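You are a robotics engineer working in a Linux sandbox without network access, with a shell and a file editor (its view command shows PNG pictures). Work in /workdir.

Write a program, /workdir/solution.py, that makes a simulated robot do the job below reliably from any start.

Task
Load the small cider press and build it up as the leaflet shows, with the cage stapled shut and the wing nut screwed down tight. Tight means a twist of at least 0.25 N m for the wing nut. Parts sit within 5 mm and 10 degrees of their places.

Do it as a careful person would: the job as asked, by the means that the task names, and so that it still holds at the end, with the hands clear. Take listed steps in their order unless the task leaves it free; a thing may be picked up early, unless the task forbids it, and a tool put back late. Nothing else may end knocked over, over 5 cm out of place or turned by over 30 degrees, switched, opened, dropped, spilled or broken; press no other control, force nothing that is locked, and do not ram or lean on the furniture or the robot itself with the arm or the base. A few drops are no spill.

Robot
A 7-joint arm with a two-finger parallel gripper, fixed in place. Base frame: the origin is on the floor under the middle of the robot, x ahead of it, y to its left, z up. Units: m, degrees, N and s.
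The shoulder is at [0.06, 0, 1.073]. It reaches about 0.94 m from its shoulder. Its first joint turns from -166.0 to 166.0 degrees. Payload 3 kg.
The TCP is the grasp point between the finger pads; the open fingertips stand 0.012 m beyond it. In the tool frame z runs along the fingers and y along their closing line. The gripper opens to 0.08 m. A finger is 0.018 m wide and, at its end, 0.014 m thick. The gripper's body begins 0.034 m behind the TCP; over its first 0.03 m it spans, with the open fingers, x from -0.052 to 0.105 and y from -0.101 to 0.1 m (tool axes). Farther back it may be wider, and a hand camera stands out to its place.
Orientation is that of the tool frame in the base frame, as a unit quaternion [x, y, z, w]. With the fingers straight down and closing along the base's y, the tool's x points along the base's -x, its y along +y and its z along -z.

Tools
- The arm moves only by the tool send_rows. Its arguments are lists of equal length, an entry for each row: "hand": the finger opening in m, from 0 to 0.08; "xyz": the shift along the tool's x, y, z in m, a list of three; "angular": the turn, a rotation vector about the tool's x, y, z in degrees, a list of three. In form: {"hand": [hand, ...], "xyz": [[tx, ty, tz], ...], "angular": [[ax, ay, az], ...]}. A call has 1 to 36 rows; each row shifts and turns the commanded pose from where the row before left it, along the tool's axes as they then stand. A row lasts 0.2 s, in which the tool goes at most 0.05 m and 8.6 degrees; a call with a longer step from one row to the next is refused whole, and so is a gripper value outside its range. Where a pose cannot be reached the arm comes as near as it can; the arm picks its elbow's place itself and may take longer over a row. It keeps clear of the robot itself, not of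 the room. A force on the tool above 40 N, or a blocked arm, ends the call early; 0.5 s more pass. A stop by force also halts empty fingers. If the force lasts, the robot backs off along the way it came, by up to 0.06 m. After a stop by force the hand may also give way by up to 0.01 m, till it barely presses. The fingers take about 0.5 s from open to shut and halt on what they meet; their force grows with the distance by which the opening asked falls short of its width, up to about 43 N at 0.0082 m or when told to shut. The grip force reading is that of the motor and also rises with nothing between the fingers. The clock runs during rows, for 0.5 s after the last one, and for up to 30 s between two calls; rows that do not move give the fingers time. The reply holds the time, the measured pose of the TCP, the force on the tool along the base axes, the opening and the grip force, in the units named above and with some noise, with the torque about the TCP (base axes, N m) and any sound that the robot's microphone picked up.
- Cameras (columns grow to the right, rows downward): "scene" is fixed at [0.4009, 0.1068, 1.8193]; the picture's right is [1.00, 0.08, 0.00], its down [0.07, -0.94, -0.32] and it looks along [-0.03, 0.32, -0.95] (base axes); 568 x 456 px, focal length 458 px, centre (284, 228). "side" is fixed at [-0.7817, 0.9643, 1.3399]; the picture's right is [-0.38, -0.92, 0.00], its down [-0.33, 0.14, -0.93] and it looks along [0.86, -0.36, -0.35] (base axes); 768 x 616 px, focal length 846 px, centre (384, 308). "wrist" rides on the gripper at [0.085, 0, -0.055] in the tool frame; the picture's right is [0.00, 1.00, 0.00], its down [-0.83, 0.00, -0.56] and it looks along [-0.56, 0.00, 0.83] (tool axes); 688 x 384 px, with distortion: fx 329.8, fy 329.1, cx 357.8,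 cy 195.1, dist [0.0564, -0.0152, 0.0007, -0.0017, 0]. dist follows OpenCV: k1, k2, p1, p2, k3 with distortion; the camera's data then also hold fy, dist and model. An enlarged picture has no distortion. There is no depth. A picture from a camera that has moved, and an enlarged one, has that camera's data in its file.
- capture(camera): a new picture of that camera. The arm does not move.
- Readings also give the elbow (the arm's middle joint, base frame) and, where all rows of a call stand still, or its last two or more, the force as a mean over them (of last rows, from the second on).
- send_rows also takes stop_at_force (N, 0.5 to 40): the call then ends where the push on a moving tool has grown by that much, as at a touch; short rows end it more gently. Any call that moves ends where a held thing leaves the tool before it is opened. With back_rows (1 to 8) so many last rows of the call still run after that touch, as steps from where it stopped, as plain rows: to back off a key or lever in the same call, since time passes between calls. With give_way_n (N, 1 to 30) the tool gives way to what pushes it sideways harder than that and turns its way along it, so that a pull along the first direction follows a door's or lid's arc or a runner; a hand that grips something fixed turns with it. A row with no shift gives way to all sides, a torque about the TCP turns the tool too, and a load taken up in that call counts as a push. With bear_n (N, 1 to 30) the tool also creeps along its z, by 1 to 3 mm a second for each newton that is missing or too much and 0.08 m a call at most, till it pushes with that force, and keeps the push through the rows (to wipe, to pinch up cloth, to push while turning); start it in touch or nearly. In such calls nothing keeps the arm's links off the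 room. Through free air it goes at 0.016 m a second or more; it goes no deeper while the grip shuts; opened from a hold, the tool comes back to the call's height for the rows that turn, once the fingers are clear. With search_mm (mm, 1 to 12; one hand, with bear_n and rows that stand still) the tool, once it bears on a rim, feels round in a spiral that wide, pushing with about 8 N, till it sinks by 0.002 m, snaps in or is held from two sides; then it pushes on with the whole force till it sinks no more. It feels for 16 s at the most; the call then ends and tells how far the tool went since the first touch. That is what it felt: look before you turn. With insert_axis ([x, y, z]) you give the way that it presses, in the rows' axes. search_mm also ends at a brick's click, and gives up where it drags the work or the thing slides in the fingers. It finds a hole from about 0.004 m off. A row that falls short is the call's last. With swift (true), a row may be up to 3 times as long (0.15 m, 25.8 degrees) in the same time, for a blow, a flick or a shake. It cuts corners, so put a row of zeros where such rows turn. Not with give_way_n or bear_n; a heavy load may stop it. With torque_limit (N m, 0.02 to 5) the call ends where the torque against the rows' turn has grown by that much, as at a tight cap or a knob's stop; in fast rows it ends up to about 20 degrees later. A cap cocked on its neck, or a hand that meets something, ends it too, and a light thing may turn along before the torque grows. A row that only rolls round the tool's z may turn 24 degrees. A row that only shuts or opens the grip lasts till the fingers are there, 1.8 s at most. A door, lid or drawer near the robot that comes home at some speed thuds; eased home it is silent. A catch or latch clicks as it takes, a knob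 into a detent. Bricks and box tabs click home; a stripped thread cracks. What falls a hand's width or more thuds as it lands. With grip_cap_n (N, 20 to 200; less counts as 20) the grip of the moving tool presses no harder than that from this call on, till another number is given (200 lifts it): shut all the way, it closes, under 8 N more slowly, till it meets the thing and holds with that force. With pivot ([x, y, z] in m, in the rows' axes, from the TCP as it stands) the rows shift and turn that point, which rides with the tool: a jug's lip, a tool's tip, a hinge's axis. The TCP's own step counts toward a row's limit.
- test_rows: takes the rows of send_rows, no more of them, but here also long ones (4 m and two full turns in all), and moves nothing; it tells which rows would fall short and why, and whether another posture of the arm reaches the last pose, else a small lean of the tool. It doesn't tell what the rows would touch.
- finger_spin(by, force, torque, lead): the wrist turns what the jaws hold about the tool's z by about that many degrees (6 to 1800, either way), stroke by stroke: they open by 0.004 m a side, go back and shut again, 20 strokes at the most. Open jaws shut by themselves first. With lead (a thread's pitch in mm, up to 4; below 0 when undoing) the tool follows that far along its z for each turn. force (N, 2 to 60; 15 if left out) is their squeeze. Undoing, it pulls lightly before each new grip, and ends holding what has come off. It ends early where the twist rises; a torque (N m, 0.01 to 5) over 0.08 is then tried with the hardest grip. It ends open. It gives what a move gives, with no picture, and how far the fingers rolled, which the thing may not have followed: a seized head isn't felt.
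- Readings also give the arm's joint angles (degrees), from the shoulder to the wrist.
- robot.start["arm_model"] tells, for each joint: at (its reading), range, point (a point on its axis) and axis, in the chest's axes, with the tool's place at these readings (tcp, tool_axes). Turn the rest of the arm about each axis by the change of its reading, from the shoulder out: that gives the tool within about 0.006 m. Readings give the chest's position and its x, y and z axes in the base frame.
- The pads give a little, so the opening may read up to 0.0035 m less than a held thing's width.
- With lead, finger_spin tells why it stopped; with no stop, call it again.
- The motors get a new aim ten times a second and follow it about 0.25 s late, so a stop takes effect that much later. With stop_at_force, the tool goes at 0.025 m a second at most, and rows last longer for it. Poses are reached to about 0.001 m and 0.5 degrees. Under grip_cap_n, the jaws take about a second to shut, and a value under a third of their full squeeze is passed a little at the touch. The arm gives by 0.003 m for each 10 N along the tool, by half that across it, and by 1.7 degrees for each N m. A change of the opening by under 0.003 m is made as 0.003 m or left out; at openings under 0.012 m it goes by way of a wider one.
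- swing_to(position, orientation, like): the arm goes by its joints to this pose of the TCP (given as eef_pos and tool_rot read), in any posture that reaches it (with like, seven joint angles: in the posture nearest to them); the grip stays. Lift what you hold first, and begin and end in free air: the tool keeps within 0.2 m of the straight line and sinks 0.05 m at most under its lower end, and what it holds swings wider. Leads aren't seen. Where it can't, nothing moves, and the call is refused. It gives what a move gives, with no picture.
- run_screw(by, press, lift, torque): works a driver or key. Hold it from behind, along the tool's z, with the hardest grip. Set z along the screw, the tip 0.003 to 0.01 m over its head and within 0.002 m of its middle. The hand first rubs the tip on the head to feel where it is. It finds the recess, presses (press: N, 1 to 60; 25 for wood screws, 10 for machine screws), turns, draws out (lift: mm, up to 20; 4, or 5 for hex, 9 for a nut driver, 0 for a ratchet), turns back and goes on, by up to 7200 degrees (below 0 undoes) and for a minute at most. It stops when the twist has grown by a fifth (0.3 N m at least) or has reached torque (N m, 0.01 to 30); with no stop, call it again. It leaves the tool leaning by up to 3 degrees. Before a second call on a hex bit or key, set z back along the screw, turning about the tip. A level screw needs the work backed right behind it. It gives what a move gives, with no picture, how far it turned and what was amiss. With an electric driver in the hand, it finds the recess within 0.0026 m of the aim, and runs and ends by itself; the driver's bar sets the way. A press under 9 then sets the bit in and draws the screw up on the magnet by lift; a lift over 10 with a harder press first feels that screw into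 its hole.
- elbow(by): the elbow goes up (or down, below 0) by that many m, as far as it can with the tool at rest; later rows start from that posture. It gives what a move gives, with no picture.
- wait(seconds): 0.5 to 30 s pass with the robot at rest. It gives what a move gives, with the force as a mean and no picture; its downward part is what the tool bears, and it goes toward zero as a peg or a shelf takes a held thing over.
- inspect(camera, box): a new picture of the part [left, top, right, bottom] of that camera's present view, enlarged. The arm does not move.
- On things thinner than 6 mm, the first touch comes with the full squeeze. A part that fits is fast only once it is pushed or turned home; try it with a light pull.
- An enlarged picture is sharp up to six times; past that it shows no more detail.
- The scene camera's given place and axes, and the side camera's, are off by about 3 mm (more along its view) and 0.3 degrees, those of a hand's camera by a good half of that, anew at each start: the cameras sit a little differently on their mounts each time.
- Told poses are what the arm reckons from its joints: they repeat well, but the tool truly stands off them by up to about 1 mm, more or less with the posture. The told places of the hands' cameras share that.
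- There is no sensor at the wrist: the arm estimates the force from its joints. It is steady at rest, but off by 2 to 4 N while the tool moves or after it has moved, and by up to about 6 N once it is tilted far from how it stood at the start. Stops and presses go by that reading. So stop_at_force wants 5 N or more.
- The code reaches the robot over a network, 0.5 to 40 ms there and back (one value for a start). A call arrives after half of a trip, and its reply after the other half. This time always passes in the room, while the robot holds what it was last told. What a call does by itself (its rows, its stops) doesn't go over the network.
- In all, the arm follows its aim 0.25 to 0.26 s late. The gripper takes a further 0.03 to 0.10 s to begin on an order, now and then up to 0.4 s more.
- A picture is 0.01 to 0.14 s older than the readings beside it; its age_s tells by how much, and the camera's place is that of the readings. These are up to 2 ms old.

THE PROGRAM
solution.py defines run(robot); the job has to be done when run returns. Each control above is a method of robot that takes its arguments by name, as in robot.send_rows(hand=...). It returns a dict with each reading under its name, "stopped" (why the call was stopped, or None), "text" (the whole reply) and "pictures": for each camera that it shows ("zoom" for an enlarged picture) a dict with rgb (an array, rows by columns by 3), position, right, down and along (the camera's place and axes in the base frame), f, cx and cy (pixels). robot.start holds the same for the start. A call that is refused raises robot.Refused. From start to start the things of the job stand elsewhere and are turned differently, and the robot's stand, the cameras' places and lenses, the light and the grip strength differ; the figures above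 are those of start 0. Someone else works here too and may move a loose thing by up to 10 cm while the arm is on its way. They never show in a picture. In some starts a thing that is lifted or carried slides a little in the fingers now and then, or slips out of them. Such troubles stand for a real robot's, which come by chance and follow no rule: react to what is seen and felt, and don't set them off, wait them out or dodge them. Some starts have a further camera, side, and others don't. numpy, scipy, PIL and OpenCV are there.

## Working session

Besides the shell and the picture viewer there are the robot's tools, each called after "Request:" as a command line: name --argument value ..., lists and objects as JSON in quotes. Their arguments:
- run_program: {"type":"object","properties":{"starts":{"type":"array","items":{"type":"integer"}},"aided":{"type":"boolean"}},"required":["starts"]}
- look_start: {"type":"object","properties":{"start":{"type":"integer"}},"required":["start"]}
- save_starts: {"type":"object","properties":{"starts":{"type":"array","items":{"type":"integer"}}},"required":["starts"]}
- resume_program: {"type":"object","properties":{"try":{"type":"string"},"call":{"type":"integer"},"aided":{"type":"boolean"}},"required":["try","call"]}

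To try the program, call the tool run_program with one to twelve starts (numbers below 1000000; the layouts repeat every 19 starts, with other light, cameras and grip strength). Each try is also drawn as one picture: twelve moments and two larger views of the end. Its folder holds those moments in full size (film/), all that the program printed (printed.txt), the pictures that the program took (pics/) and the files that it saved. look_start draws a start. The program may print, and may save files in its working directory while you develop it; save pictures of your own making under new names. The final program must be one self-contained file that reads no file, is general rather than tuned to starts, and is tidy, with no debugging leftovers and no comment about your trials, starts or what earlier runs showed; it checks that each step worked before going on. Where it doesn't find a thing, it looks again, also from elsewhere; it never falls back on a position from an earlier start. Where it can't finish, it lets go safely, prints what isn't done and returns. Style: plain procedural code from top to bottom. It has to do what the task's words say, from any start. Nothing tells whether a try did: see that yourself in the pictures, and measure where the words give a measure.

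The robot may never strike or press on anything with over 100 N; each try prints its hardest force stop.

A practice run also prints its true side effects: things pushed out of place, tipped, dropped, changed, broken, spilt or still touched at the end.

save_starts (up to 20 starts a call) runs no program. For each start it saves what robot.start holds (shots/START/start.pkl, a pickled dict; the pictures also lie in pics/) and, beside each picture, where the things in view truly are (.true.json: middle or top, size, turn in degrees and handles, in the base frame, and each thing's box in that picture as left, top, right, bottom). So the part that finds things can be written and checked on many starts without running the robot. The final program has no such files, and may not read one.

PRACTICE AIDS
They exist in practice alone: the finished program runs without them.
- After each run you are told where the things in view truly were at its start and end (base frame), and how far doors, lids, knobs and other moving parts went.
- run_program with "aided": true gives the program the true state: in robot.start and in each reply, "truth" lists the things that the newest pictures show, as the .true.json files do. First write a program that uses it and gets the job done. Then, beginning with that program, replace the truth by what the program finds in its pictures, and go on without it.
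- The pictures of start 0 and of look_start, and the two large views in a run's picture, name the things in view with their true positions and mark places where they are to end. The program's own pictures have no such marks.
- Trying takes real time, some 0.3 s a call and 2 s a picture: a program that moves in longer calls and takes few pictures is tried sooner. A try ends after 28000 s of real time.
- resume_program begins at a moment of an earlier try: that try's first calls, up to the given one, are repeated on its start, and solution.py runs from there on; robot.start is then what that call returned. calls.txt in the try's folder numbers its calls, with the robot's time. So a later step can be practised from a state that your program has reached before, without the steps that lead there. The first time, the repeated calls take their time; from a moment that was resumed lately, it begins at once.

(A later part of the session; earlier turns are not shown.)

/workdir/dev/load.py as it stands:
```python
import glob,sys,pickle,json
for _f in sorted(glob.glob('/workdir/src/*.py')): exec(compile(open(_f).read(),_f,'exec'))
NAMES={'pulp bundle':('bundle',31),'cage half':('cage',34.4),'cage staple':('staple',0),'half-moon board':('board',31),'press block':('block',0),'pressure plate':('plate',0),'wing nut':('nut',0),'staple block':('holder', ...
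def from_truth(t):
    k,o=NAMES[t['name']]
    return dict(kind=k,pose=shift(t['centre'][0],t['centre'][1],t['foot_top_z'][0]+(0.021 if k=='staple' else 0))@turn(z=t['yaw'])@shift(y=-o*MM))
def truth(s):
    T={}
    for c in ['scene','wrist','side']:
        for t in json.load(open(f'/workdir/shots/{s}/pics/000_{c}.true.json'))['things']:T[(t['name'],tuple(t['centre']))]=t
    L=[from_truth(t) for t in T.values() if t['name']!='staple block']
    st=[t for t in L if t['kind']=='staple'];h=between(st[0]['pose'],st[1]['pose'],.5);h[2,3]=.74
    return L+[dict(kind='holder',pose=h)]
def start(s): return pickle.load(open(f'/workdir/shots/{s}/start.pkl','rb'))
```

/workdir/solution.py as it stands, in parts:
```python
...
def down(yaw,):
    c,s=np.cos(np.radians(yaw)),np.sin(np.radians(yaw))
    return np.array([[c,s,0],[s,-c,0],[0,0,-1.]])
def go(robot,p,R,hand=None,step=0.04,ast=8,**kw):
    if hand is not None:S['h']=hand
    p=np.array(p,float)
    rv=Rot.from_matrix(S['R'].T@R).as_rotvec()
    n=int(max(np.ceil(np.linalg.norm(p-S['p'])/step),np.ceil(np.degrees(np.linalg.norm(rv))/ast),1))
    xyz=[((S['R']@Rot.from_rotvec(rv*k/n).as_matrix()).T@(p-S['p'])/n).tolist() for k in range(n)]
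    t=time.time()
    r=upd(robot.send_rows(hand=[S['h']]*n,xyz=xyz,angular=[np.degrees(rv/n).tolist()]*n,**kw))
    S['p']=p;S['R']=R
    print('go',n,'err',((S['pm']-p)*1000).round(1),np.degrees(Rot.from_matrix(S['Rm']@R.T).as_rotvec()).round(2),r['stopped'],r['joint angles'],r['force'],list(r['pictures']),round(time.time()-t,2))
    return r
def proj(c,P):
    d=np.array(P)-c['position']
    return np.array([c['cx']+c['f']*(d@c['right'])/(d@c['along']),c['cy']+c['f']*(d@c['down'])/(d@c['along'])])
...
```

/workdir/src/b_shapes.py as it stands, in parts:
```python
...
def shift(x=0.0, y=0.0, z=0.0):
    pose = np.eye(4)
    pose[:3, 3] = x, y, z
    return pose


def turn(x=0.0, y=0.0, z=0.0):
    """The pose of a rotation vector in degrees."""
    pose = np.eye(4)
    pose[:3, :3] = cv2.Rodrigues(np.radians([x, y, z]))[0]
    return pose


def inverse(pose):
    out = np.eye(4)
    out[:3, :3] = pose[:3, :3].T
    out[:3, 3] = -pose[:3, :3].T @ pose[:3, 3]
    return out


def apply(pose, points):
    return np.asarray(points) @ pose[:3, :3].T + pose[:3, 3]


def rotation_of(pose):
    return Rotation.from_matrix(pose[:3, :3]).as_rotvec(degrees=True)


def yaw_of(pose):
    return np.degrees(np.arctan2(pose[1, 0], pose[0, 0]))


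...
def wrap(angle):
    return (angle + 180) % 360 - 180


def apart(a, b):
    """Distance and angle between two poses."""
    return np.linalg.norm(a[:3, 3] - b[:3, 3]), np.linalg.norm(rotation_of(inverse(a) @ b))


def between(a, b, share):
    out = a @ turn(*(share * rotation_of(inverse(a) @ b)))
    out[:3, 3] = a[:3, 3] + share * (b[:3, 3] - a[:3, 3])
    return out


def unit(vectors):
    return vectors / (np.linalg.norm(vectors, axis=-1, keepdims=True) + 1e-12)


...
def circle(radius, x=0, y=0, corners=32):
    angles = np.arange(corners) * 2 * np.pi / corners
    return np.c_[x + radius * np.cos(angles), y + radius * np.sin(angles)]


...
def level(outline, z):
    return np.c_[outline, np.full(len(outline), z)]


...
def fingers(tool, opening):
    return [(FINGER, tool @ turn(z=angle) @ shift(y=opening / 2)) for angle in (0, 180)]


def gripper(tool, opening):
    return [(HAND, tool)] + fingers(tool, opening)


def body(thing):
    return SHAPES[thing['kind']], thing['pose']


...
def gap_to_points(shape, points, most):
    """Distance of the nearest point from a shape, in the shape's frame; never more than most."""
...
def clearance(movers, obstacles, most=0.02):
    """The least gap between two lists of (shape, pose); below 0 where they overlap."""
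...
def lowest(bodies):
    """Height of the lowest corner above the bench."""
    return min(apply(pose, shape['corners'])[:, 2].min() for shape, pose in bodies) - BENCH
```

View /workdir/a.png

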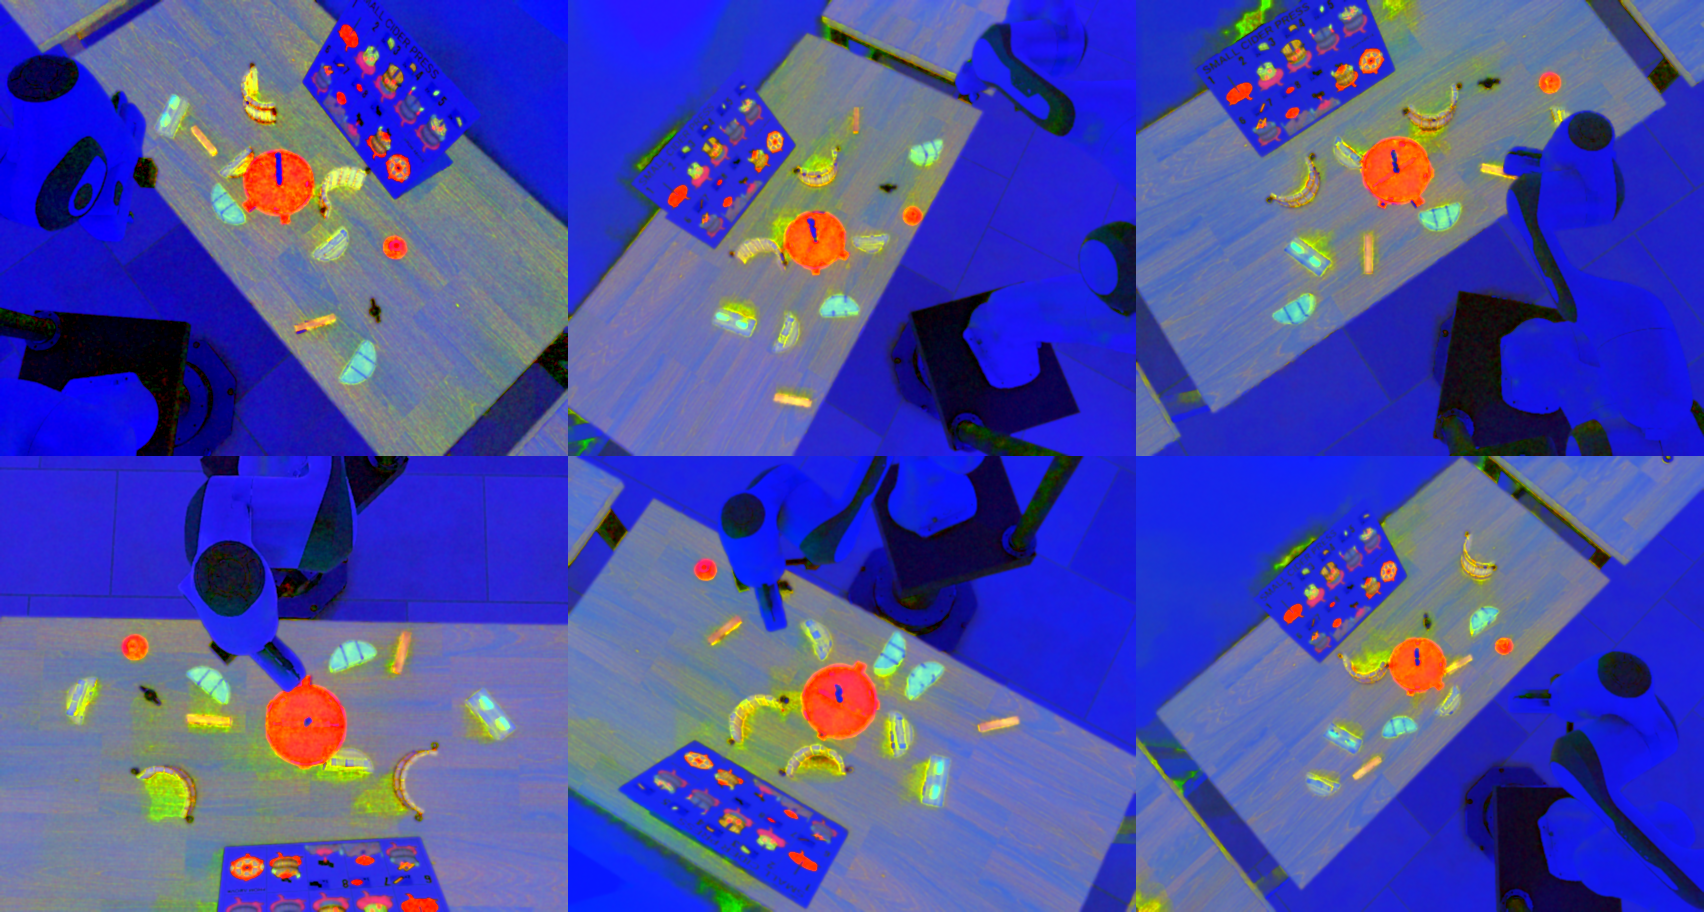

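```bash
cd /workdir; mkdir -p src
cat > src/c_arm.py <<'E'

# ---------------------------------------------------------------- the arm

def read_arm(w, reply):
    """Take the readings of a reply into the world's state."""
    tool = shift(*reply['eef_pos'])
    tool[:3, :3] = Rotation.from_quat(reply['tool_rot']).as_matrix()
    w.update(tool=tool, joints=np.array(reply['joint angles'], float), width=reply['grip_width'],
             force=np.array(reply.get('mean force', reply['force']), float), moment=np.array(reply['moment'], float),
             stopped=reply['stopped'], said=reply['text'])


def arm_chain(start):
    """Joint axes and tool pose in the base frame, at the readings of the start."""
    model = start['arm_model']
    chest = shift(*start['chest position'])
    chest[:3, :3] = np.array(start['chest axes']).T
    tool = shift(*model['tcp'])
    tool[:3, :3] = Rotation.from_matrix(np.array(model['tool_axes']).T).as_matrix()
    return dict(at=np.array(model['at']), limits=np.array(model['range']), points=apply(chest, model['point']),
                axes=unit(np.array(model['axis']) @ chest[:3, :3].T), tool=chest @ tool)


def forward(chain, joints):
    """Tool pose, and the point and axis of each joint, at these joint angles."""
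    rotation, offset = np.eye(3), np.zeros(3)
    points, axes = np.empty((7, 3)), np.empty((7, 3))
    for i, angle in enumerate(np.radians(joints - chain['at'])):
        points[i], axes[i] = rotation @ chain['points'][i] + offset, rotation @ chain['axes'][i]
        rotation = rotation @ cv2.Rodrigues(chain['axes'][i] * angle)[0]
        offset = points[i] - rotation @ chain['points'][i]
    moved = shift(*offset)
    moved[:3, :3] = rotation
    return moved @ chain['tool'], points, axes


def solve_joints(chain, pose, joints):
    """Joint angles near the given ones that reach a pose with some room to spare, or None."""
    if wrist_distance(chain, pose) > 0.7165:
        return None
    low, high = chain['limits'].T + np.array([[6], [-6]])
    low[3] = 33
    joints = np.clip(joints, low, high)
    for _ in range(40):
        now, points, axes = forward(chain, joints)
        twist = cv2.Rodrigues(pose[:3, :3] @ now[:3, :3].T)[0].ravel()
        error = np.r_[pose[:3, 3] - now[:3, 3], 0.3 * twist]
        if np.linalg.norm(error) < 0.0005:
            return joints if abs(joints[2]) < 35 else None
        jacobian = np.vstack([np.cross(axes, now[:3, 3] - points).T, 0.3 * axes.T]) * [1, 1, 0.3, 1, 1, 1, 1]
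        step = jacobian.T @ np.linalg.solve(jacobian @ jacobian.T + 2e-5 * np.eye(6), error) * [1, 1, 0.3, 1, 1, 1, 1]
        joints = np.clip(joints + np.degrees(step) / max(1, np.abs(step).max() / 0.35), low, high)
    return None


def wrist_distance(chain, pose):
    """The least distance from the shoulder to the wrist joint with the tool at a pose."""
    behind = inverse(pose)[:3] @ np.r_[chain['points'][0], 1] - [0, 0, -0.207]
    return np.hypot(np.hypot(behind[0], behind[1]) - 0.088, behind[2])


def bearing(chain, point):
    """Direction and level distance of a point from the shoulder."""
    x, y = (point - chain['points'][0])[:2]
    return np.degrees(np.arctan2(y, x)), np.hypot(x, y)


def twist_and_lean(pose):
    """Split a tool's orientation into a yaw and a lean from straight down."""
    axis = np.cross([0, 0, -1], pose[:3, 2])
    lean = unit(axis) * np.degrees(np.arccos(np.clip(-pose[2, 2], -1, 1)))
    yaw = yaw_of(turn(*-lean) @ pose)
    return yaw, turn(z=-yaw)[:3, :3] @ lean


def tool_pose(point, yaw, lean=0.0):
    """The tool at a point, its x towards yaw; a lean above 0 lifts the camera's side."""
    return shift(*point) @ turn(z=yaw) @ turn(x=180) @ turn(y=lean)


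def posture(chain, pose):
    """The usual posture for a pose, elbow up, or None where it is out of reach."""
    azimuth = bearing(chain, apply(pose, [0, 0, -0.207]))[0]
    roll = wrap(225 + azimuth - twist_and_lean(pose)[0]) - 45
    for seed in [roll] + ([roll - 360 * np.sign(roll + 45)] if abs(roll + 45) > 150 else []):
        joints = solve_joints(chain, pose, np.array([azimuth, 35, 0, 90, 0, 55, seed]))
        if joints is not None:
            return joints
    return None


def arm_clearance(chain, joints, obstacles, most):
    """The least gap between the forearm and wrist, taken as a row of balls, and the obstacles or the bench."""
    _, points, axes = forward(chain, joints)
    line = points[4] + np.outer([0, 0.07, 0.14, 0.21, 0.28], unit(points[3] - points[4]))
    side = np.outer([1, 1, 0.8, 0.3, 0], axes[5]) * 0.07
    balls = np.vstack([line, line + side, line - side, points[6] - 0.107 * axes[6]])
    for shape, pose in obstacles:
        local = apply(inverse(pose), balls)
        if np.linalg.norm(local - shape['middle'], axis=1).min() < shape['radius'] + 0.065 + most:
            nearest = np.linalg.norm(local[:, None] - shape['probes'][::4], axis=2).min()
            if shape['radius'] > 0.2:
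                nearest = min(nearest, gap_to_points(shape, local, 0.1))
            most = min(most, nearest - 0.062)
    return min(most, balls[:, 2].min() - BENCH - 0.065)


def send(w, poses, opening=None, **options):
    """Send one row for each pose. Returns False if the call was stopped."""
    if opening is not None:
        w['opening'] = float(np.clip(opening, 0, 0.08))
    for first in range(0, len(poses), 36):
        rows = poses[first:first + 36]
        steps = [inverse(a) @ b for a, b in zip([w['aim']] + rows, rows)]
        read_arm(w, w['robot'].send_rows(hand=[w['opening']] * len(steps), xyz=[s[:3, 3].tolist() for s in steps],
                                         angular=[rotation_of(s).tolist() for s in steps], **options))
        distance, angle = apart(rows[-1], w['tool'])
        if w['stopped'] or distance > 0.012 or angle > 4:
            w['aim'] = w['tool']
            return False
        w['aim'] = rows[-1]
    return True


def move(w, poses, step=0.04, opening=None, **options):
    """Go through the poses in even rows of at most this length. Returns False if stopped on the way."""
    poses = [w['aim']] + list(poses)
    lengths = [max(d / step, a / min(8, 2 + 200 * step)) for d, a in map(apart, poses, poses[1:])]
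    rows, done = [], 0
    for i in range(1, len(poses)):
        bends = i == len(poses) - 1 or unit(poses[i][:3, 3] - poses[i - 1][:3, 3]) @ unit(poses[i + 1][:3, 3] - poses[i][:3, 3]) < 0.95
        if bends:
            marks = np.r_[0, np.cumsum(lengths[done:i])] + 1e-9 * np.arange(i - done + 1)
            count = max(1, int(np.ceil(marks[-1] - 1e-6)))
            for place in np.interp(np.arange(1, count + 1) * marks[-1] / count, marks, np.arange(done, i + 1)):
                k = min(int(place), i - 1)
                rows.append(between(poses[k], poses[k + 1], place - k))
            done = i
    return send(w, rows, opening, **options)


def settle(w, tolerance=0.0005):
    """In free air, take up what is left between the pose aimed at and the one reached."""
    goal = w['aim']
    for _ in range(3):
        distance, angle = apart(goal, w['tool'])
        if distance < tolerance and angle < 0.35:
            break
        w['aim'] = between(goal, w['tool'], 0.8)
        send(w, [goal, goal])
    w['aim'] = goal


def set_fingers(w, opening, **options):
    send(w, [w['aim']], opening, **options)


def obstacles_of(w, without=()):
    return [body(t) for t in w['things'] if t is not w['held'] and not any(t is other for other in without)]


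def carried(w, tool, opening=None):
    """The gripper and what it holds, with the tool at a pose."""
    bodies = gripper(tool, max(w['width'], w['opening']) if opening is None else opening)
    if w['held']:
        bodies.append((SHAPES[w['held']['kind']], tool @ w['held']['in_hand']))
    return bodies


def level_way(w, goal, goal_joints, pull, turning):
    """Poses from here to above the goal: a line pulled towards the shoulder, with the turn made in a part of it."""
    chain, start = w['chain'], w['aim']
    (yaw0, lean0), (yaw1, lean1) = twist_and_lean(start), twist_and_lean(goal)
    (azimuth0, radius0), (azimuth1, radius1) = bearing(chain, start[:3, 3]), bearing(chain, goal[:3, 3])
    free = azimuth1 - azimuth0 - (goal_joints[6] - w['joints'][6])
    change = free + wrap(yaw1 - yaw0 - free)
    count = int(max(apart(start, goal)[0] / 0.025, max(abs(change), np.linalg.norm(lean1 - lean0)) / 12 / np.ptp(turning), pull / 0.01, 2))
    poses = []
    for share in np.linspace(0, 1, count + 1):
        point = between(start, goal, share)[:3, 3]
        azimuth, radius = bearing(chain, point)
        wanted = max(radius - pull * min(1, 4 * share, 4 - 4 * share), min(radius, 0.5), min(0.42, radius0, radius1))
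        point[:2] += (wanted - radius) * turn(z=azimuth)[:2, 0]
        part = np.interp(share, turning, [0, 1])
        yaw = yaw0 + part * (change - azimuth1 + azimuth0) + azimuth - azimuth0
        poses.append(shift(*point) @ turn(z=yaw) @ turn(*(lean0 + part * (lean1 - lean0))) @ turn(x=180))
    return poses


def find_way(w, goal, goal_joints, opening=None):
    """A way to the goal that rises only as far as it must to clear everything, or None."""
    chain, obstacles, margin = w['chain'], obstacles_of(w), 0.016
    for pull, turning in ((0, (0, 1)), (0, (0.5, 1)), (0, (0, 0.5)), (0.12, (0.2, 0.8)), (0.3, (0.25, 0.75))):
        poses = level_way(w, goal, goal_joints, pull, turning)
        heights, joints, floor = [], w['joints'], min(poses[0][2, 3], goal[2, 3])
        for pose in poses:
            pose[2, 3] = max(floor, heights[-1] - 0.06) if heights else pose[2, 3]
            while pose[2, 3] < 1.3:
                bodies = carried(w, pose, opening)
                if lowest(bodies) >= margin and clearance(bodies, obstacles, margin) >= margin:
                    reached = solve_joints(chain, pose, joints)
                    if reached is not None and arm_clearance(chain, reached, obstacles, margin) >= margin:
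                        joints = reached
                        break
                pose[2, 3] += 0.015
            else:
                break
            heights.append(pose[2, 3])
        if len(heights) < len(poses) or abs(joints[6] - goal_joints[6]) > 90:
            continue
        heights[-1] = max(heights[-1], goal[2, 3])
        heights = np.max([heights, heights[:1] + heights[:-1], heights[1:] + heights[-1:]], axis=0)
        heights = np.minimum(np.maximum.accumulate(heights), np.maximum.accumulate(heights[::-1])[::-1])
        joints = w['joints']
        for pose, height in zip(poses, heights):
            pose[2, 3] = height
            joints = joints if joints is None else solve_joints(chain, pose, joints)
        if joints is not None:
            return poses + [goal]
    return None


def travel(w, goal, opening=None):
    """Go to a pose over everything in the way. Returns False if there is no way or the move was stopped."""
    goal_joints = posture(w['chain'], goal)
    widest = None if opening is None else max(opening, w['opening'])
    way = None if goal_joints is None else find_way(w, goal, goal_joints, widest)
    if way is None:
        return False
    step = 0.028 if w['held'] else 0.045
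    if opening is not None and abs(opening - w['opening']) > 0.002 and way[0][2, 3] > w['aim'][2, 3] + 0.002:
        if not move(w, way[:1], step):
            return False
        way = way[1:]
    return move(w, way, step, opening)

E
cat > src/d_vision.py <<'E'

# ---------------------------------------------------------------- pictures

def camera_pose(picture):
    pose = shift(*picture['position'])
    pose[:3, :3] = Rotation.from_matrix(np.c_[picture['right'], picture['down'], picture['along']]).as_matrix()
    return pose


def make_view(w, camera, picture):
    """A picture with its camera's pose, put right by what is known of that camera's mount."""
    told = camera_pose(picture)
    view = dict(camera=camera, told=told, pose=told @ w['mount_error'][camera], f=picture['f'],
                centre=np.array([picture['cx'], picture['cy']]), rgb=picture['rgb'], hand=[],
                log=cv2.GaussianBlur(np.log(picture['rgb'].astype(np.float32) + 15), (0, 0), 0.7))
    if camera == 'wrist':
        view['tool'] = told @ inverse(w['mount'])
        view['hand'] = fingers(view['tool'], w['width'])
    return view


def project(view, points):
    local = apply(inverse(view['pose']), points)
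    return view['centre'] + view['f'] * local[..., :2] / np.maximum(local[..., 2:], 1e-3)


def on_level(view, pixels, z):
    """Where the rays through some pixels meet the level z."""
    flat = (np.atleast_2d(pixels) - view['centre']) / view['f']
    rays = np.c_[flat, np.ones(len(flat))] @ view['pose'][:3, :3].T
    return view['pose'][:3, 3] + rays * (z - view['pose'][2, 3]) / np.minimum(rays[:, 2:], -1e-3)


def in_picture(view, pixels, border=3):
    return ((pixels > border) & (pixels < np.array(view['rgb'].shape[1::-1]) - border)).all(-1)


def enlarge(w, camera, centre, width):
    """A new picture of a part of a camera's view, so many pixels wide."""
    size = np.array(w['lens'][camera]['rgb'].shape[1::-1])
    span = size * np.clip(width / size[0], 1 / 6, 1)
    corner = np.clip(centre - span / 2, 0, size - span)
    reply = w['robot'].inspect(camera=camera, box=[int(round(v)) for v in (*corner, *(corner + span))])
    return make_view(w, camera, reply['pictures']['zoom'])


def wrist_view(w, points=None, border=25):
    """A picture from the wrist, enlarged about some points if given."""
    lens = w['lens']['wrist']
    size = np.array(lens['rgb'].shape[1::-1])
    if points is None:
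        return enlarge(w, 'wrist', size / 2, size[0])
    whole = dict(pose=w['tool'] @ w['mount'], f=lens['f'], centre=np.array([lens['cx'], lens['cy']]))
    pixels = np.clip(project(whole, points), 0, size)
    low, high = pixels.min(0) - border, pixels.max(0) + border
    return enlarge(w, 'wrist', (low + high) / 2, ((high - low) / size).max() * size[0])


def scene_view(w, points):
    """One sharp picture of the part of the scene camera's view that holds the points, joined from enlarged ones."""
    lens = w['lens']['scene']
    size = np.array(lens['rgb'].shape[1::-1])
    whole = dict(pose=camera_pose(lens), f=lens['f'], centre=np.array([lens['cx'], lens['cy']]))
    pixels = np.clip(project(whole, points), 0, size)
    low, high = pixels.min(0), pixels.max(0)
    scale = (lens['position'][2] - BENCH) / lens['f'] / MM
    span = size / scale
    centre = (whole['centre'] - low) * scale
    joined = np.zeros((*((high - low) * scale).astype(int)[::-1], 3), np.uint8)
    columns, rows = (np.linspace(a + s / 2, b - s / 2, int(np.ceil((b - a) / (0.96 * s)))) for a, b, s in zip(low, high, span))
    for x in columns:
        for y in rows:
            tile = enlarge(w, 'scene', np.array([x, y]), span[0])
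            k = lens['f'] * scale / tile['f']
            warp = np.c_[k * np.eye(2), centre - 0.5 - k * (tile['centre'] - 0.5)]
            cv2.warpAffine(tile['rgb'], warp, joined.shape[1::-1], joined, borderMode=cv2.BORDER_TRANSPARENT)
    return make_view(w, 'scene', dict(lens, rgb=joined, f=lens['f'] * scale, cx=centre[0], cy=centre[1]))


# ---------------------------------------------------------------- fitting shapes to edges

def hidden(points, eye, shape, pose):
    """Which points a shape hides from the eye."""
    back = inverse(pose)
    points, eye = apply(back, points), apply(back, eye)
    rays = unit(eye - points)
    near = np.linalg.norm(np.cross(shape['middle'] - points, rays), axis=1) < shape['radius']
    out = np.zeros(len(points), bool)
    if near.any():
        slope = rays[near] @ shape['planes'][:, :3].T
        slope[np.abs(slope) < 1e-9] = 1e-9
        meet = -(points[near] @ shape['planes'][:, :3].T + shape['planes'][:, 3] + 1e-4) / slope
        enter = np.maximum.reduceat(np.where(slope < 0, meet, 0), shape['first'], axis=1)
        leave = np.minimum.reduceat(np.where(slope > 0, meet, 9), shape['first'], axis=1)
        out[near] = (np.maximum(enter, 0) < leave).any(1)
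    return out


def seen_edges(view, shape, pose, others=(), most=700):
    """The edge samples of a shape that a view shows: points, pixels, normals in the picture, and which lie on an outline."""
    eye = view['pose'][:3, 3]
    rays = unit(apply(inverse(pose), eye) - shape['points'])
    left, right = (shape['left'] * rays).sum(1) > 0, (shape['right'] * rays).sum(1) > 0
    index = np.flatnonzero(((left ^ right) | (shape['sharp'] & left)) & (np.abs((shape['along'] * rays).sum(1)) < 0.9))
    index = index[in_picture(view, project(view, apply(pose, shape['points'][index])))]
    index = index[::1 + len(index) // most]
    for other, other_pose in [(shape, pose), *others]:
        index = index[~hidden(apply(pose, shape['points'][index]), eye, other, other_pose)]
    points = apply(pose, shape['points'][index])
    pixels = project(view, points)
    along = unit(project(view, points + 1e-4 * shape['along'][index] @ pose[:3, :3].T) - pixels)
    return points, pixels, along[:, ::-1] * [-1, 1], (left ^ right)[index]


def nearest_edges(view, pixels, normals, spread):
    """Along each normal, the offset to the picture's nearest strong edge, and its strength from 0 to 1."""
    offsets = np.arange(-3 * spread - 0.5, 3 * spread + 0.51, 0.5)
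    profile = 0
    for aside in (-1.5, 0, 1.5):
        places = (pixels + aside * normals[:, ::-1] * [-1, 1] - 0.5)[:, None] + offsets[:, None] * normals[:, None]
        profile = profile + cv2.remap(view['log'], places.astype(np.float32), None, cv2.INTER_LINEAR, borderMode=cv2.BORDER_REPLICATE) / 3
    slope = np.linalg.norm(profile[:, 2:] - profile[:, :-2], axis=2)
    offsets = offsets[1:-1]
    closeness = np.exp(-0.5 * (offsets / spread) ** 2)
    weights = slope ** 3 * closeness + 1e-12
    peak = (slope * closeness).max(1)
    return (weights * offsets).sum(1) / weights.sum(1), peak ** 2 / (peak ** 2 + 0.06 ** 2)


def edge_terms(view, shape, pose, others, spread):
    """Edge points, the pixels that each goes along its normal per m that it moves, its offset and its weight."""
    points, pixels, normals, _ = seen_edges(view, shape, pose, others)
    if not len(points):
        return points, points, np.zeros(0), np.zeros(0)
    offsets, strength = nearest_edges(view, pixels, normals, spread)
    local = apply(inverse(view['pose']), points)
    slopes = np.c_[normals, -(normals * local[:, :2]).sum(1) / local[:, 2]] * view['f'] / local[:, 2:]
    return points, slopes @ view['pose'][:3, :3].T, offsets, strength / (1 + (2 * offsets / spread) ** 2)


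def motion_terms(points, slopes, frame):
    """Pixels per mm of shift and per degree of turn about the axes of a frame."""
    axes = frame[:3, :3]
    return np.c_[slopes @ axes * MM, np.radians(np.cross(points - frame[:3, 3], slopes) @ axes)]


def nudge(change):
    return shift(*(change[:3] * MM)) @ turn(*change[3:])


ON_BENCH = np.array([30, 30, 0.01, 0.01, 0.01, 30])
SPREADS = (6, 4, 3, 2, 2, 1.5, 1.5, 1, 1)


def fit(views, shape, pose, freedom=ON_BENCH, frame=None, others=(), spreads=SPREADS):
    """Move a shape on to the edges in the views.

    The freedom tells how far it may shift (mm) and turn (degrees) along the axes
    of the frame; without one, these are the base's axes at the shape's middle.
    """
    frame = shift(*apply(pose, shape['middle'])) if frame is None else frame
    relative, total, stiffness = inverse(frame) @ pose, np.zeros(6), 4 / np.asarray(freedom, float) ** 2
    for spread in spreads:
        matrix, vector = np.diag(stiffness), -stiffness * total
        for view in views:
            points, slopes, offsets, weights = edge_terms(view, shape, frame @ relative, [*others, *view['hand']], spread)
            terms = motion_terms(points, slopes, frame)
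            matrix, vector = matrix + terms.T @ (terms * weights[:, None]), vector + terms.T @ (weights * offsets)
        change = np.linalg.solve(matrix, vector) * (1.4 if spread > 1.5 else 1)
        frame, total = frame @ nudge(change), total + change
    return frame @ relative


def edge_support(views, shape, pose, others=()):
    """From 0 to 1, how well the pictures bear out a shape's outlines at a pose."""
    marks = []
    for view in views:
        _, pixels, normals, outline = seen_edges(view, shape, pose, [*others, *view['hand']])
        if outline.any():
            offsets, strength = nearest_edges(view, pixels[outline], normals[outline], 2.5)
            marks += list(strength * np.exp(-0.5 * (offsets / 1.3) ** 2))
    return float(np.sum(marks) / max(len(marks), 40))

E
cat > dev/t_collect.py <<'E'
def run(robot):
    import pickle,time
    st=robot.start
    w=dict(robot=robot,chain=arm_chain(st),lens=st['pictures'],things=[],held=None,opening=0.08,mount_error=dict(scene=np.eye(4),wrist=np.eye(4)))
    read_arm(w,st);w['aim']=w['tool'];w['mount']=inverse(w['tool'])@camera_pose(st['pictures']['wrist'])
    sc=st['pictures']['scene'];aim=sc['position']+sc['along']*(BENCH-sc['position'][2])/sc['along'][2]
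    az=bearing(w['chain'],aim)[0];pz=az-100 if az>0 else az+100
    log=open('log.txt','w');t=time.time()
    ok=travel(w,tool_pose(apply(shift(.06,0,1.15)@turn(z=pz),[.42,0,0]),pz+180));print(ok,w['joints'],time.time()-t,file=log)
    V={}
    V['whole']=make_view(w,'scene',robot.capture(camera='scene')['pictures']['scene'])
    V['scene']=scene_view(w,aim+level(circle(0.62),0));print(time.time()-t,file=log)
    L=np.log(V['whole']['rgb'].astype(np.float32)+8);m=cv2.blur(((L[...,0]-L[...,1])>0.7).astype(np.float32),(41,41));y,x=np.unravel_index(m.argmax(),m.shape)
    P=on_level(V['whole'],[x,y],0.79)[0];az=bearing(w['chain'],P)[0]
    def look(P,yaw,lean,d):
        T=tool_pose([0,0,0],yaw,lean);T[:3,3]=P-apply(T@w['mount'],[0,0,d]);ok=travel(w,T);print(ok,T[:3,3],w['joints'],posture(w['chain'],T),file=log)
    for i,(yaw,lean) in enumerate([(90,15),(180,10),(270,15)]):
        look(P+[0,0,.03],az+yaw,lean,0.33);V[f'p{i}']=wrist_view(w,np.vstack([P+level(circle(0.1),0),P+[0,0,.16]]),10)
        if i==1:V['f']=wrist_view(w,np.vstack([apply(p,s['corners'][:16]) for s,p in fingers(w['tool'],.08)]),10)
    for i,o in enumerate([-.28,.28]):
        Q=P+turn(z=az+90)[:3,0]*o-[0,0,.05];look(Q,bearing(w['chain'],Q)[0]+180,12,0.45);V[f'w{i}']=wrist_view(w)
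    print(time.time()-t,file=log)
    for v in V.values():
        del v['log'];v['hand']=[]
    pickle.dump(dict(V=V,mount=w['mount'],eef=st['eef_pos']),open('views.pkl','wb'));log.close()
E
cat src/*.py dev/t_collect.py > solution.py; python3 -c "import solution"
```

```text
(no output)
```

Request:
run_program --starts '[0,1,2]'

```text
start 0: the program ran to its end; ended at 6 s after 17 calls; force stops 0; side effects: none; picture: runs/006_start0/film.png
truly, at the start (base frame, m): pulp bundle middle [0.225, 0.496, 0.771], turned 134.0 degrees; cage half middle [0.272, 0.8, 0.786], turned 117.0 degrees; cage staple middle [0.041, 0.727, 0.767], turned -15.0 degrees; half-moon board middle [0.25, 0.625, 0.758], turned -130.0 degrees; press block middle [0.144, 0.688, 0.75], turned 43.0 degrees; pulp bundle middle [0.568, 0.146, 0.771], turned -121.0 degrees; cage half middle [0.497, 0.56, 0.786], turned 47.0 degrees; cage staple middle [0.056, 0.781, 0.767], turned -15.0 degrees; half-moon board middle [0.5, 0.422, 0.758], turned -133.0 degrees; press block middle [0.463, 0.234, 0.75], turned 111.0 degrees; pressure plate middle [0.649, 0.433, 0.75], turned 67.0 degrees; wing nut middle [0.601, 0.273, 0.755], turned -73.0 degrees
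truly, at the end (base frame, m): pulp bundle middle [0.225, 0.496, 0.771], turned 134.0 degrees; cage half middle [0.272, 0.8, 0.786], turned 117.0 degrees; cage staple middle [0.041, 0.727, 0.767], turned -15.0 degrees; half-moon board middle [0.25, 0.625, 0.758], turned -130.0 degrees; press block middle [0.144, 0.688, 0.75], turned 43.0 degrees; pulp bundle middle [0.568, 0.146, 0.771], turned -121.0 degrees; cage half middle [0.497, 0.56, 0.786], turned 47.0 degrees; cage staple middle [0.056, 0.781, 0.767], turned -15.0 degrees; half-moon board middle [0.5, 0.422, 0.758], turned -133.0 degrees; press block middle [0.463, 0.234, 0.75], turned 111.0 degrees; pressure plate middle [0.649, 0.433, 0.75], turned 67.0 degrees; wing nut middle [0.601, 0.273, 0.755], turned -73.0 degrees

start 1: the program ran to its end; ended at 10 s after 18 calls; force stops 0; side effects: none; picture: runs/006_start1/film.png
truly, at the start (base frame, m): pulp bundle middle [0.225, 0.404, 0.771], turned -103.0 degrees; cage half middle [0.422, 0.578, 0.786], turned -115.0 degrees; cage staple middle [0.242, 0.671, 0.767], turned -34.0 degrees; half-moon board middle [0.19, 0.557, 0.758], turned 147.0 degrees; press block middle [0.024, 0.582, 0.75], turned -25.0 degrees; pulp bundle middle [0.622, 0.013, 0.771], turned 94.0 degrees; cage half middle [0.638, 0.357, 0.786], turned 105.0 degrees; cage staple middle [0.274, 0.717, 0.767], turned -34.0 degrees; half-moon board middle [0.383, 0.268, 0.758], turned 79.0 degrees; press block middle [0.818, 0.196, 0.75], turned 74.0 degrees; pressure plate middle [0.438, 0.121, 0.75], turned 20.0 degrees; wing nut middle [0.546, 0.167, 0.755], turned 75.0 degrees
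truly, at the end (base frame, m): pulp bundle middle [0.225, 0.404, 0.771], turned -103.0 degrees; cage half middle [0.422, 0.578, 0.786], turned -115.0 degrees; cage staple middle [0.242, 0.671, 0.767], turned -34.0 degrees; half-moon board middle [0.19, 0.557, 0.758], turned 147.0 degrees; press block middle [0.024, 0.582, 0.75], turned -25.0 degrees; pulp bundle middle [0.622, 0.013, 0.771], turned 94.0 degrees; cage half middle [0.638, 0.357, 0.786], turned 105.0 degrees; cage staple middle [0.274, 0.717, 0.767], turned -34.0 degrees; half-moon board middle [0.383, 0.268, 0.758], turned 79.0 degrees; press block middle [0.818, 0.196, 0.75], turned 74.0 degrees; pressure plate middle [0.438, 0.121, 0.75], turned 20.0 degrees; wing nut middle [0.546, 0.167, 0.755], turned 75.0 degrees; staple block middle [0.258, 0.694, 0.753], turned -34.0 degrees; leaflet middle [0.704, 0.634, 0.873], turned -47.0 degrees

start 2: the program ran to its end; ended at 25 s after 22 calls; force stops 0; side effects: none; picture: runs/006_start2/film.png
truly, at the start (base frame, m): pulp bundle middle [0.92, 0.022, 0.771], turned -30.0 degrees; cage half middle [0.729, -0.381, 0.786], turned -39.0 degrees; cage staple middle [0.847, -0.078, 0.767], turned -136.0 degrees; half-moon board middle [0.691, -0.155, 0.758], turned -2.0 degrees; press block middle [0.755, -0.026, 0.75], turned 40.0 degrees; pulp bundle middle [0.338, -0.57, 0.771], turned 134.0 degrees; cage half middle [0.565, -0.533, 0.786], turned -31.0 degrees; cage staple middle [0.886, -0.118, 0.767], turned -136.0 degrees; half-moon board middle [0.414, -0.446, 0.758], turned -4.0 degrees; press block middle [0.428, -0.205, 0.75], turned 117.0 degrees; pressure plate middle [0.207, -0.603, 0.75], turned 154.0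 degrees; wing nut middle [0.395, -0.317, 0.755], turned -174.0 degrees
truly, at the end (base frame, m): pulp bundle middle [0.92, 0.022, 0.771], turned -30.0 degrees; cage half middle [0.729, -0.381, 0.786], turned -39.0 degrees; cage staple middle [0.847, -0.078, 0.767], turned -136.0 degrees; half-moon board middle [0.691, -0.155, 0.758], turned -2.0 degrees; press block middle [0.755, -0.026, 0.75], turned 40.0 degrees; pulp bundle middle [0.338, -0.57, 0.771], turned 134.0 degrees; cage half middle [0.565, -0.533, 0.786], turned -31.0 degrees; cage staple middle [0.886, -0.118, 0.767], turned -136.0 degrees; half-moon board middle [0.414, -0.446, 0.758], turned -4.0 degrees; press block middle [0.428, -0.205, 0.75], turned 117.0 degrees; pressure plate middle [0.207, -0.603, 0.75], turned 154.0 degrees; wing nut middle [0.395, -0.317, 0.755], turned -174.0 degrees; staple block middle [0.866, -0.098, 0.753], turned -136.0 degrees
```

```bash
cd /workdir; ls runs; for R in $(ls -d runs/* | tail -1); do cat $R/log.txt; done
```

```text
002_start0
003_start0
004_start0
005_start0
006_start0
006_start1
006_start2
True [ 51.  -27.3  22.  132.5  10.4  73.4  -9.3] 1.9233863353729248
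5.399677515029907
True [ 0.55526181 -0.31263941  1.05667175] [-15.7   8.  -21.7 111.6  20.4  62.8  79.4] [-37.40535156   7.29879681   1.13956415 112.02311623  16.91666297
  61.76318529  81.76023114]
True [ 0.48212235 -0.30886701  1.05224409] [-17.9   2.7 -18.5 116.2   0.8  71.3  -0.6] [-3.62029596e+01  2.51188003e+00  3.91882533e-04  1.16447291e+02
  3.34973172e-03  7.10430683e+01  2.01525987e-02]
True [ 0.50696465 -0.37758929  1.05667175] [-20.9   7.6 -15.8 112.1 -15.   61.5 -82.9] [-35.0518484    7.21713943  -1.13810616 112.13376591 -16.92449263
  61.73469007 -81.75650075]
True [ 0.31973866 -0.48431576  1.08535753] [-31.5   8.2 -32.  105.4   4.   79.9  -3. ] [-6.18066510e+01  6.94712096e+00  4.74942040e-04  1.05542979e+02
  5.93212514e-03  7.95123421e+01  3.27237915e-02]
True [ 0.60025394 -0.10075518  1.08535753] [ -4.7   7.1  -6.1 105.5   0.6  79.5  -0.5] [-1.05753934e+01  6.94712096e+00  4.74942043e-04  1.05542979e+02
  5.93212514e-03  7.95123421e+01  3.27237915e-02]
21.358172178268433
```

```bash
cd /workdir; cut -c1-150 runs/006_start0/log.txt runs/006_start1/log.txt; tail -3 runs/006_start0/calls.txt; cat > dev/t1.py <<'E'
exec(open('/workdir/dev/load.py').read())
st=start(0);w=dict(chain=arm_chain(st),things=[],held=None,opening=0.08);read_arm(w,st);w['aim']=w['tool']
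pz=-43;G=tool_pose(apply(shift(.06,0,1.15)@turn(z=pz),[.42,0,0]),pz+180);q=posture(w['chain'],G);print(q)
j=w['joints']
for p in level_way(w,G,q,0,(0,1)):
    k=solve_joints(w['chain'],p,j);print(p[:3,3].round(3),None if k is None else k.round())
    if k is None:break
    j=k
E
python3 dev/t1.py | tail -8
```

```text
True [ 26.9 -49.  -52.6 130.1 -37.1  85.7  32.7] 3.0926859378814697
6.55044412612915
False [0.31804385 0.57210985 1.05685609] [ 26.9 -49.  -52.6 130.1 -37.1  85.7  32.7] [ 60.69409159  14.43492629   1.24124483 102.24969622  16.34681322
  64.28524907  82.62045957]
False [0.32581776 0.49951878 1.05242999] [ 26.9 -49.  -52.6 130.1 -37.1  85.7  32.7] [ 6.19828774e+01  9.73376448e+00 -1.19478487e-03  1.06979688e+02
 -6.74867975e-03  7.32832290e+01 -3.42383148e-02]
False [0.38991782 0.5349972  1.05685609] [ 26.9 -49.  -52.6 130.1 -37.1  85.7  32.7] [ 63.35730746  14.58418839  -1.24655824 102.04162808 -16.3361622
  64.34222239 -82.63099838]
False [0.52431201 0.36150696 1.08553927] [ 26.9 -49.  -52.6 130.1 -37.1  85.7  32.7] [ 3.78983681e+01  1.39000423e+01 -1.50546877e-03  9.60699875e+01
 -9.33716951e-03  8.20266635e+01 -4.09099978e-02]
False [0.10057714 0.58694755 1.08553927] [ 26.9 -49.  -52.6 130.1 -37.1  85.7  32.7] [ 8.60551480e+01  1.39000423e+01 -1.50546877e-03  9.60699875e+01
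 -9.33716951e-03  8.20266635e+01 -4.09099978e-02]
9.533532857894897
True [-33.9 -27.5 -22.9 132.3 -10.8  73.7   9.5] 1.938208818435669
5.122826337814331
True [0.37902973 0.4569226  1.0564567 ] [ 15.5   3.2  35.9 118.1  15.3  60.2  82.7] [ 49.80409953   2.57030691   1.12053216 118.13599422  17.23379209
  60.42979701  81.32949204]
False [0.37323105 0.38374685 1.05199909] [ 15.5   3.2  35.9 118.1  15.3  60.2  82.7] [ 5.08143008e+01 -2.16404098e+00  3.01980218e-04  1.22176206e+02
 -1.86116764e-02  6.99905711e+01 -8.13655324e-02]
False [0.44343502 0.40672033 1.0564567 ] [ 15.5   3.2  35.9 118.1  15.3  60.2  82.7] [ 51.98948477   2.82302547  -1.11859334 117.81554047 -17.22505606
  60.49478726 -81.36208971]
False [0.53903283 0.21383504 1.08505843] [ 15.5   3.2  35.9 118.1  15.3  60.2  82.7] [ 2.40962710e+01  2.60067279e+00 -3.30258279e-04  1.11155797e+02
 -2.41660719e-02  7.82467264e+01 -1.00380763e-01]
False [0.1738216  0.51190843 1.08505843] [ 15.5   3.2  35.9 118.1  15.3  60.2  82.7] [ 7.74961581e+01  2.60067279e+00 -3.30258274e-04  1.11155797e+02
 -2.41660720e-02  7.82467264e+01 -1.00380763e-01]
11.640570878982544
15 5.9 s inspect
16 6.0 s inspect
17 6.1 s inspect
[ 0.404 -0.161  1.152] [-14. -33.  -9. 138.  -5.  75.  25.]
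[ 0.393 -0.182  1.152] [-17. -33. -10. 138.  -5.  75.  22.]
[ 0.383 -0.2    1.152] [-20. -33. -10. 138.  -6.  74.  20.]
[ 0.372 -0.216  1.151] [-22. -33. -11. 138.  -6.  74.  17.]
[ 0.363 -0.229  1.151] [-24. -33. -11. 138.  -6.  74.  14.]
[ 0.354 -0.241  1.151] [-26. -33. -11. 138.  -6.  74.  12.]
[ 0.359 -0.262  1.15 ] [-27. -30. -12. 136.  -6.  74.   8.]
[ 0.367 -0.286  1.15 ] [-29. -26. -12. 133.  -5.  73.   5.]
```

```bash
cd /workdir; python3 - <<'E'
s=open('src/c_arm.py').read()
s=s.replace('''def solve_joints(chain, pose, joints):
    """Joint angles near the given ones that reach a pose with some room to spare, or None."""''','''def solve_joints(chain, pose, joints, swivel=0.8):
    """Joint angles near the given ones that reach a pose with some room to spare, or None."""''')
s=s.replace("    joints = np.clip(joints, low, high)\n    for _","    joints, ease = np.clip(joints, low, high), np.array([1, 1, swivel, 1, 1, 1, 1])\n    for _")
s=s.replace("return joints if abs(joints[2]) < 35 else None","return joints").replace("* [1, 1, 0.3, 1, 1, 1, 1]","* ease")
s=s.replace("""55, seed]))
        if joints is not None:""","""55, seed]), swivel=0.2)
        if joints is not None and abs(joints[2]) < 20:""")
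s=s.replace("""    return move(w, way, step, opening)
""","""    if not move(w, way[:-1], step, opening):
        return False
    if abs(w['joints'][2]) > 14:
        read_arm(w, w['robot'].elbow(by=0.15))
    return move(w, way[-1:], step)
""")
open('src/c_arm.py','w').write(s)
E
sed -i "s/print(ok,T\[:3,3\],w\['joints'\],posture(w\['chain'\],T),file=log)/print(ok,w['joints'],np.round(apart(T,w['tool']),4),repr(w['said'][-150:]) if not ok else '',file=log)/" dev/t_collect.py
cat src/*.py dev/t_collect.py > solution.py; python3 -c "import solution"
```

```text
(no output)
```

Request:
run_program --starts '[0,1]'

```text
start 0: the program ran to its end; ended at 37 s after 34 calls; force stops 0; side effects: none; picture: runs/007_start0/film.png
truly, at the start (base frame, m): pulp bundle middle [0.225, 0.496, 0.771], turned 134.0 degrees; cage half middle [0.272, 0.8, 0.786], turned 117.0 degrees; cage staple middle [0.041, 0.727, 0.767], turned -15.0 degrees; half-moon board middle [0.25, 0.625, 0.758], turned -130.0 degrees; press block middle [0.144, 0.688, 0.75], turned 43.0 degrees; pulp bundle middle [0.568, 0.146, 0.771], turned -121.0 degrees; cage half middle [0.497, 0.56, 0.786], turned 47.0 degrees; cage staple middle [0.056, 0.781, 0.767], turned -15.0 degrees; half-moon board middle [0.5, 0.422, 0.758], turned -133.0 degrees; press block middle [0.463, 0.234, 0.75], turned 111.0 degrees; pressure plate middle [0.649, 0.433, 0.75], turned 67.0 degrees; wing nut middle [0.601, 0.273, 0.755], turned -73.0 degrees
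truly, at the end (base frame, m): pulp bundle middle [0.225, 0.496, 0.771], turned 134.0 degrees; cage half middle [0.272, 0.8, 0.786], turned 117.0 degrees; cage staple middle [0.041, 0.727, 0.767], turned -15.0 degrees; half-moon board middle [0.25, 0.625, 0.758], turned -130.0 degrees; press block middle [0.144, 0.688, 0.75], turned 43.0 degrees; pulp bundle middle [0.568, 0.146, 0.771], turned -121.0 degrees; cage half middle [0.497, 0.56, 0.786], turned 47.0 degrees; cage staple middle [0.056, 0.781, 0.767], turned -15.0 degrees; half-moon board middle [0.5, 0.422, 0.758], turned -133.0 degrees; press block middle [0.463, 0.234, 0.75], turned 111.0 degrees; pressure plate middle [0.649, 0.433, 0.75], turned 67.0 degrees; wing nut middle [0.601, 0.273, 0.755], turned -73.0 degrees; staple block middle [0.049, 0.754, 0.753], turned -15.0 degrees

start 1: the program ran to its end; ended at 33 s after 34 calls; force stops 0; side effects: none; picture: runs/007_start1/film.png
truly, at the start (base frame, m): pulp bundle middle [0.225, 0.404, 0.771], turned -103.0 degrees; cage half middle [0.422, 0.578, 0.786], turned -115.0 degrees; cage staple middle [0.242, 0.671, 0.767], turned -34.0 degrees; half-moon board middle [0.19, 0.557, 0.758], turned 147.0 degrees; press block middle [0.024, 0.582, 0.75], turned -25.0 degrees; pulp bundle middle [0.622, 0.013, 0.771], turned 94.0 degrees; cage half middle [0.638, 0.357, 0.786], turned 105.0 degrees; cage staple middle [0.274, 0.717, 0.767], turned -34.0 degrees; half-moon board middle [0.383, 0.268, 0.758], turned 79.0 degrees; press block middle [0.818, 0.196, 0.75], turned 74.0 degrees; pressure plate middle [0.438, 0.121, 0.75], turned 20.0 degrees; wing nut middle [0.546, 0.167, 0.755], turned 75.0 degrees
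truly, at the end (base frame, m): pulp bundle middle [0.225, 0.404, 0.771], turned -103.0 degrees; cage half middle [0.422, 0.578, 0.786], turned -115.0 degrees; cage staple middle [0.242, 0.671, 0.767], turned -34.0 degrees; half-moon board middle [0.19, 0.557, 0.758], turned 147.0 degrees; press block middle [0.024, 0.582, 0.75], turned -25.0 degrees; pulp bundle middle [0.622, 0.013, 0.771], turned 94.0 degrees; cage half middle [0.638, 0.357, 0.786], turned 105.0 degrees; cage staple middle [0.274, 0.717, 0.767], turned -34.0 degrees; half-moon board middle [0.383, 0.268, 0.758], turned 79.0 degrees; press block middle [0.818, 0.196, 0.75], turned 74.0 degrees; pressure plate middle [0.438, 0.121, 0.75], turned 20.0 degrees; wing nut middle [0.546, 0.167, 0.755], turned 75.0 degrees; staple block middle [0.258, 0.694, 0.753], turned -34.0 degrees
```

```bash
cd /workdir; cat runs/007*/log.txt; python3 - <<'E'
import pickle,cv2,numpy as np
V=pickle.load(open('/workdir/runs/007_start1/views.pkl','rb'))['V']
a=V['scene']['rgb'];print(a.shape);a=cv2.resize(a,(768,768))
b=np.vstack([np.hstack([V[k]['rgb'] for k in r]) for r in(('p0','f'),('w0','w1'))])
cv2.imwrite('/workdir/a.png',np.hstack([a,b])[...,::-1])
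E
```

```text
True [-32.4 -25.4  -9.4 132.6  -4.3  72.5   3.8] 5.055310964584351
8.573476076126099
True [ 31.3  17.   33.9 102.4   6.3  63.1  88.9] [0.0007 0.2456] 
True [ 23.6  12.8  41.3 106.7  -8.1  73.9   5.7] [0.0003 0.185 ] 
True [ 30.4  17.8  35.8 101.1 -27.7  67.8 -75.5] [0.0004 0.2324] 
True [21.7 14.7 18.2 95.8 -4.2 82.2  3.1] [0.0003 0.1802] 
True [ 50.1  18.1  41.2  95.5 -10.6  83.2   7.4] [0.0004 0.311 ] 
30.627607583999634
True [-51.9 -25.4  -7.8 132.7  -3.4  72.5   2.8] 3.064570665359497
6.306138515472412
True [ -5.8   4.   57.4 118.6  13.6  59.9  83.8] [0.0012 0.176 ] 
True [-11.6  -5.3  61.  122.5   4.6  70.1  -3.7] [0.0006 0.127 ] 
True [-10.6   5.2  62.6 118.  -22.3  61.7 -77.8] [0.001 0.127] 
True [-18.5   2.9  43.2 111.6  -1.9  78.2   1.6] [0.0009 0.2245] 
True [  3.    9.8  78.2 111.3  -9.1  78.9   7. ] [0.0013 0.2049] 
27.382785320281982
(1101, 1175, 3)Traceback (most recent call last):
  File "<stdin>", line 5, in <module>
    return _nx.concatenate(arrs, 1, dtype=dtype, casting=casting)
           ~~~~~~~~~~~~~~~^^^^^^^^^^^^^^^^^^^^^^^^^^^^^^^^^^^^^^^
ValueError: all the input array dimensions except for the concatenation axis must match exactly, but along dimension 0, the array at index 0 has size 768 and the array at index 1 has size 764
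```

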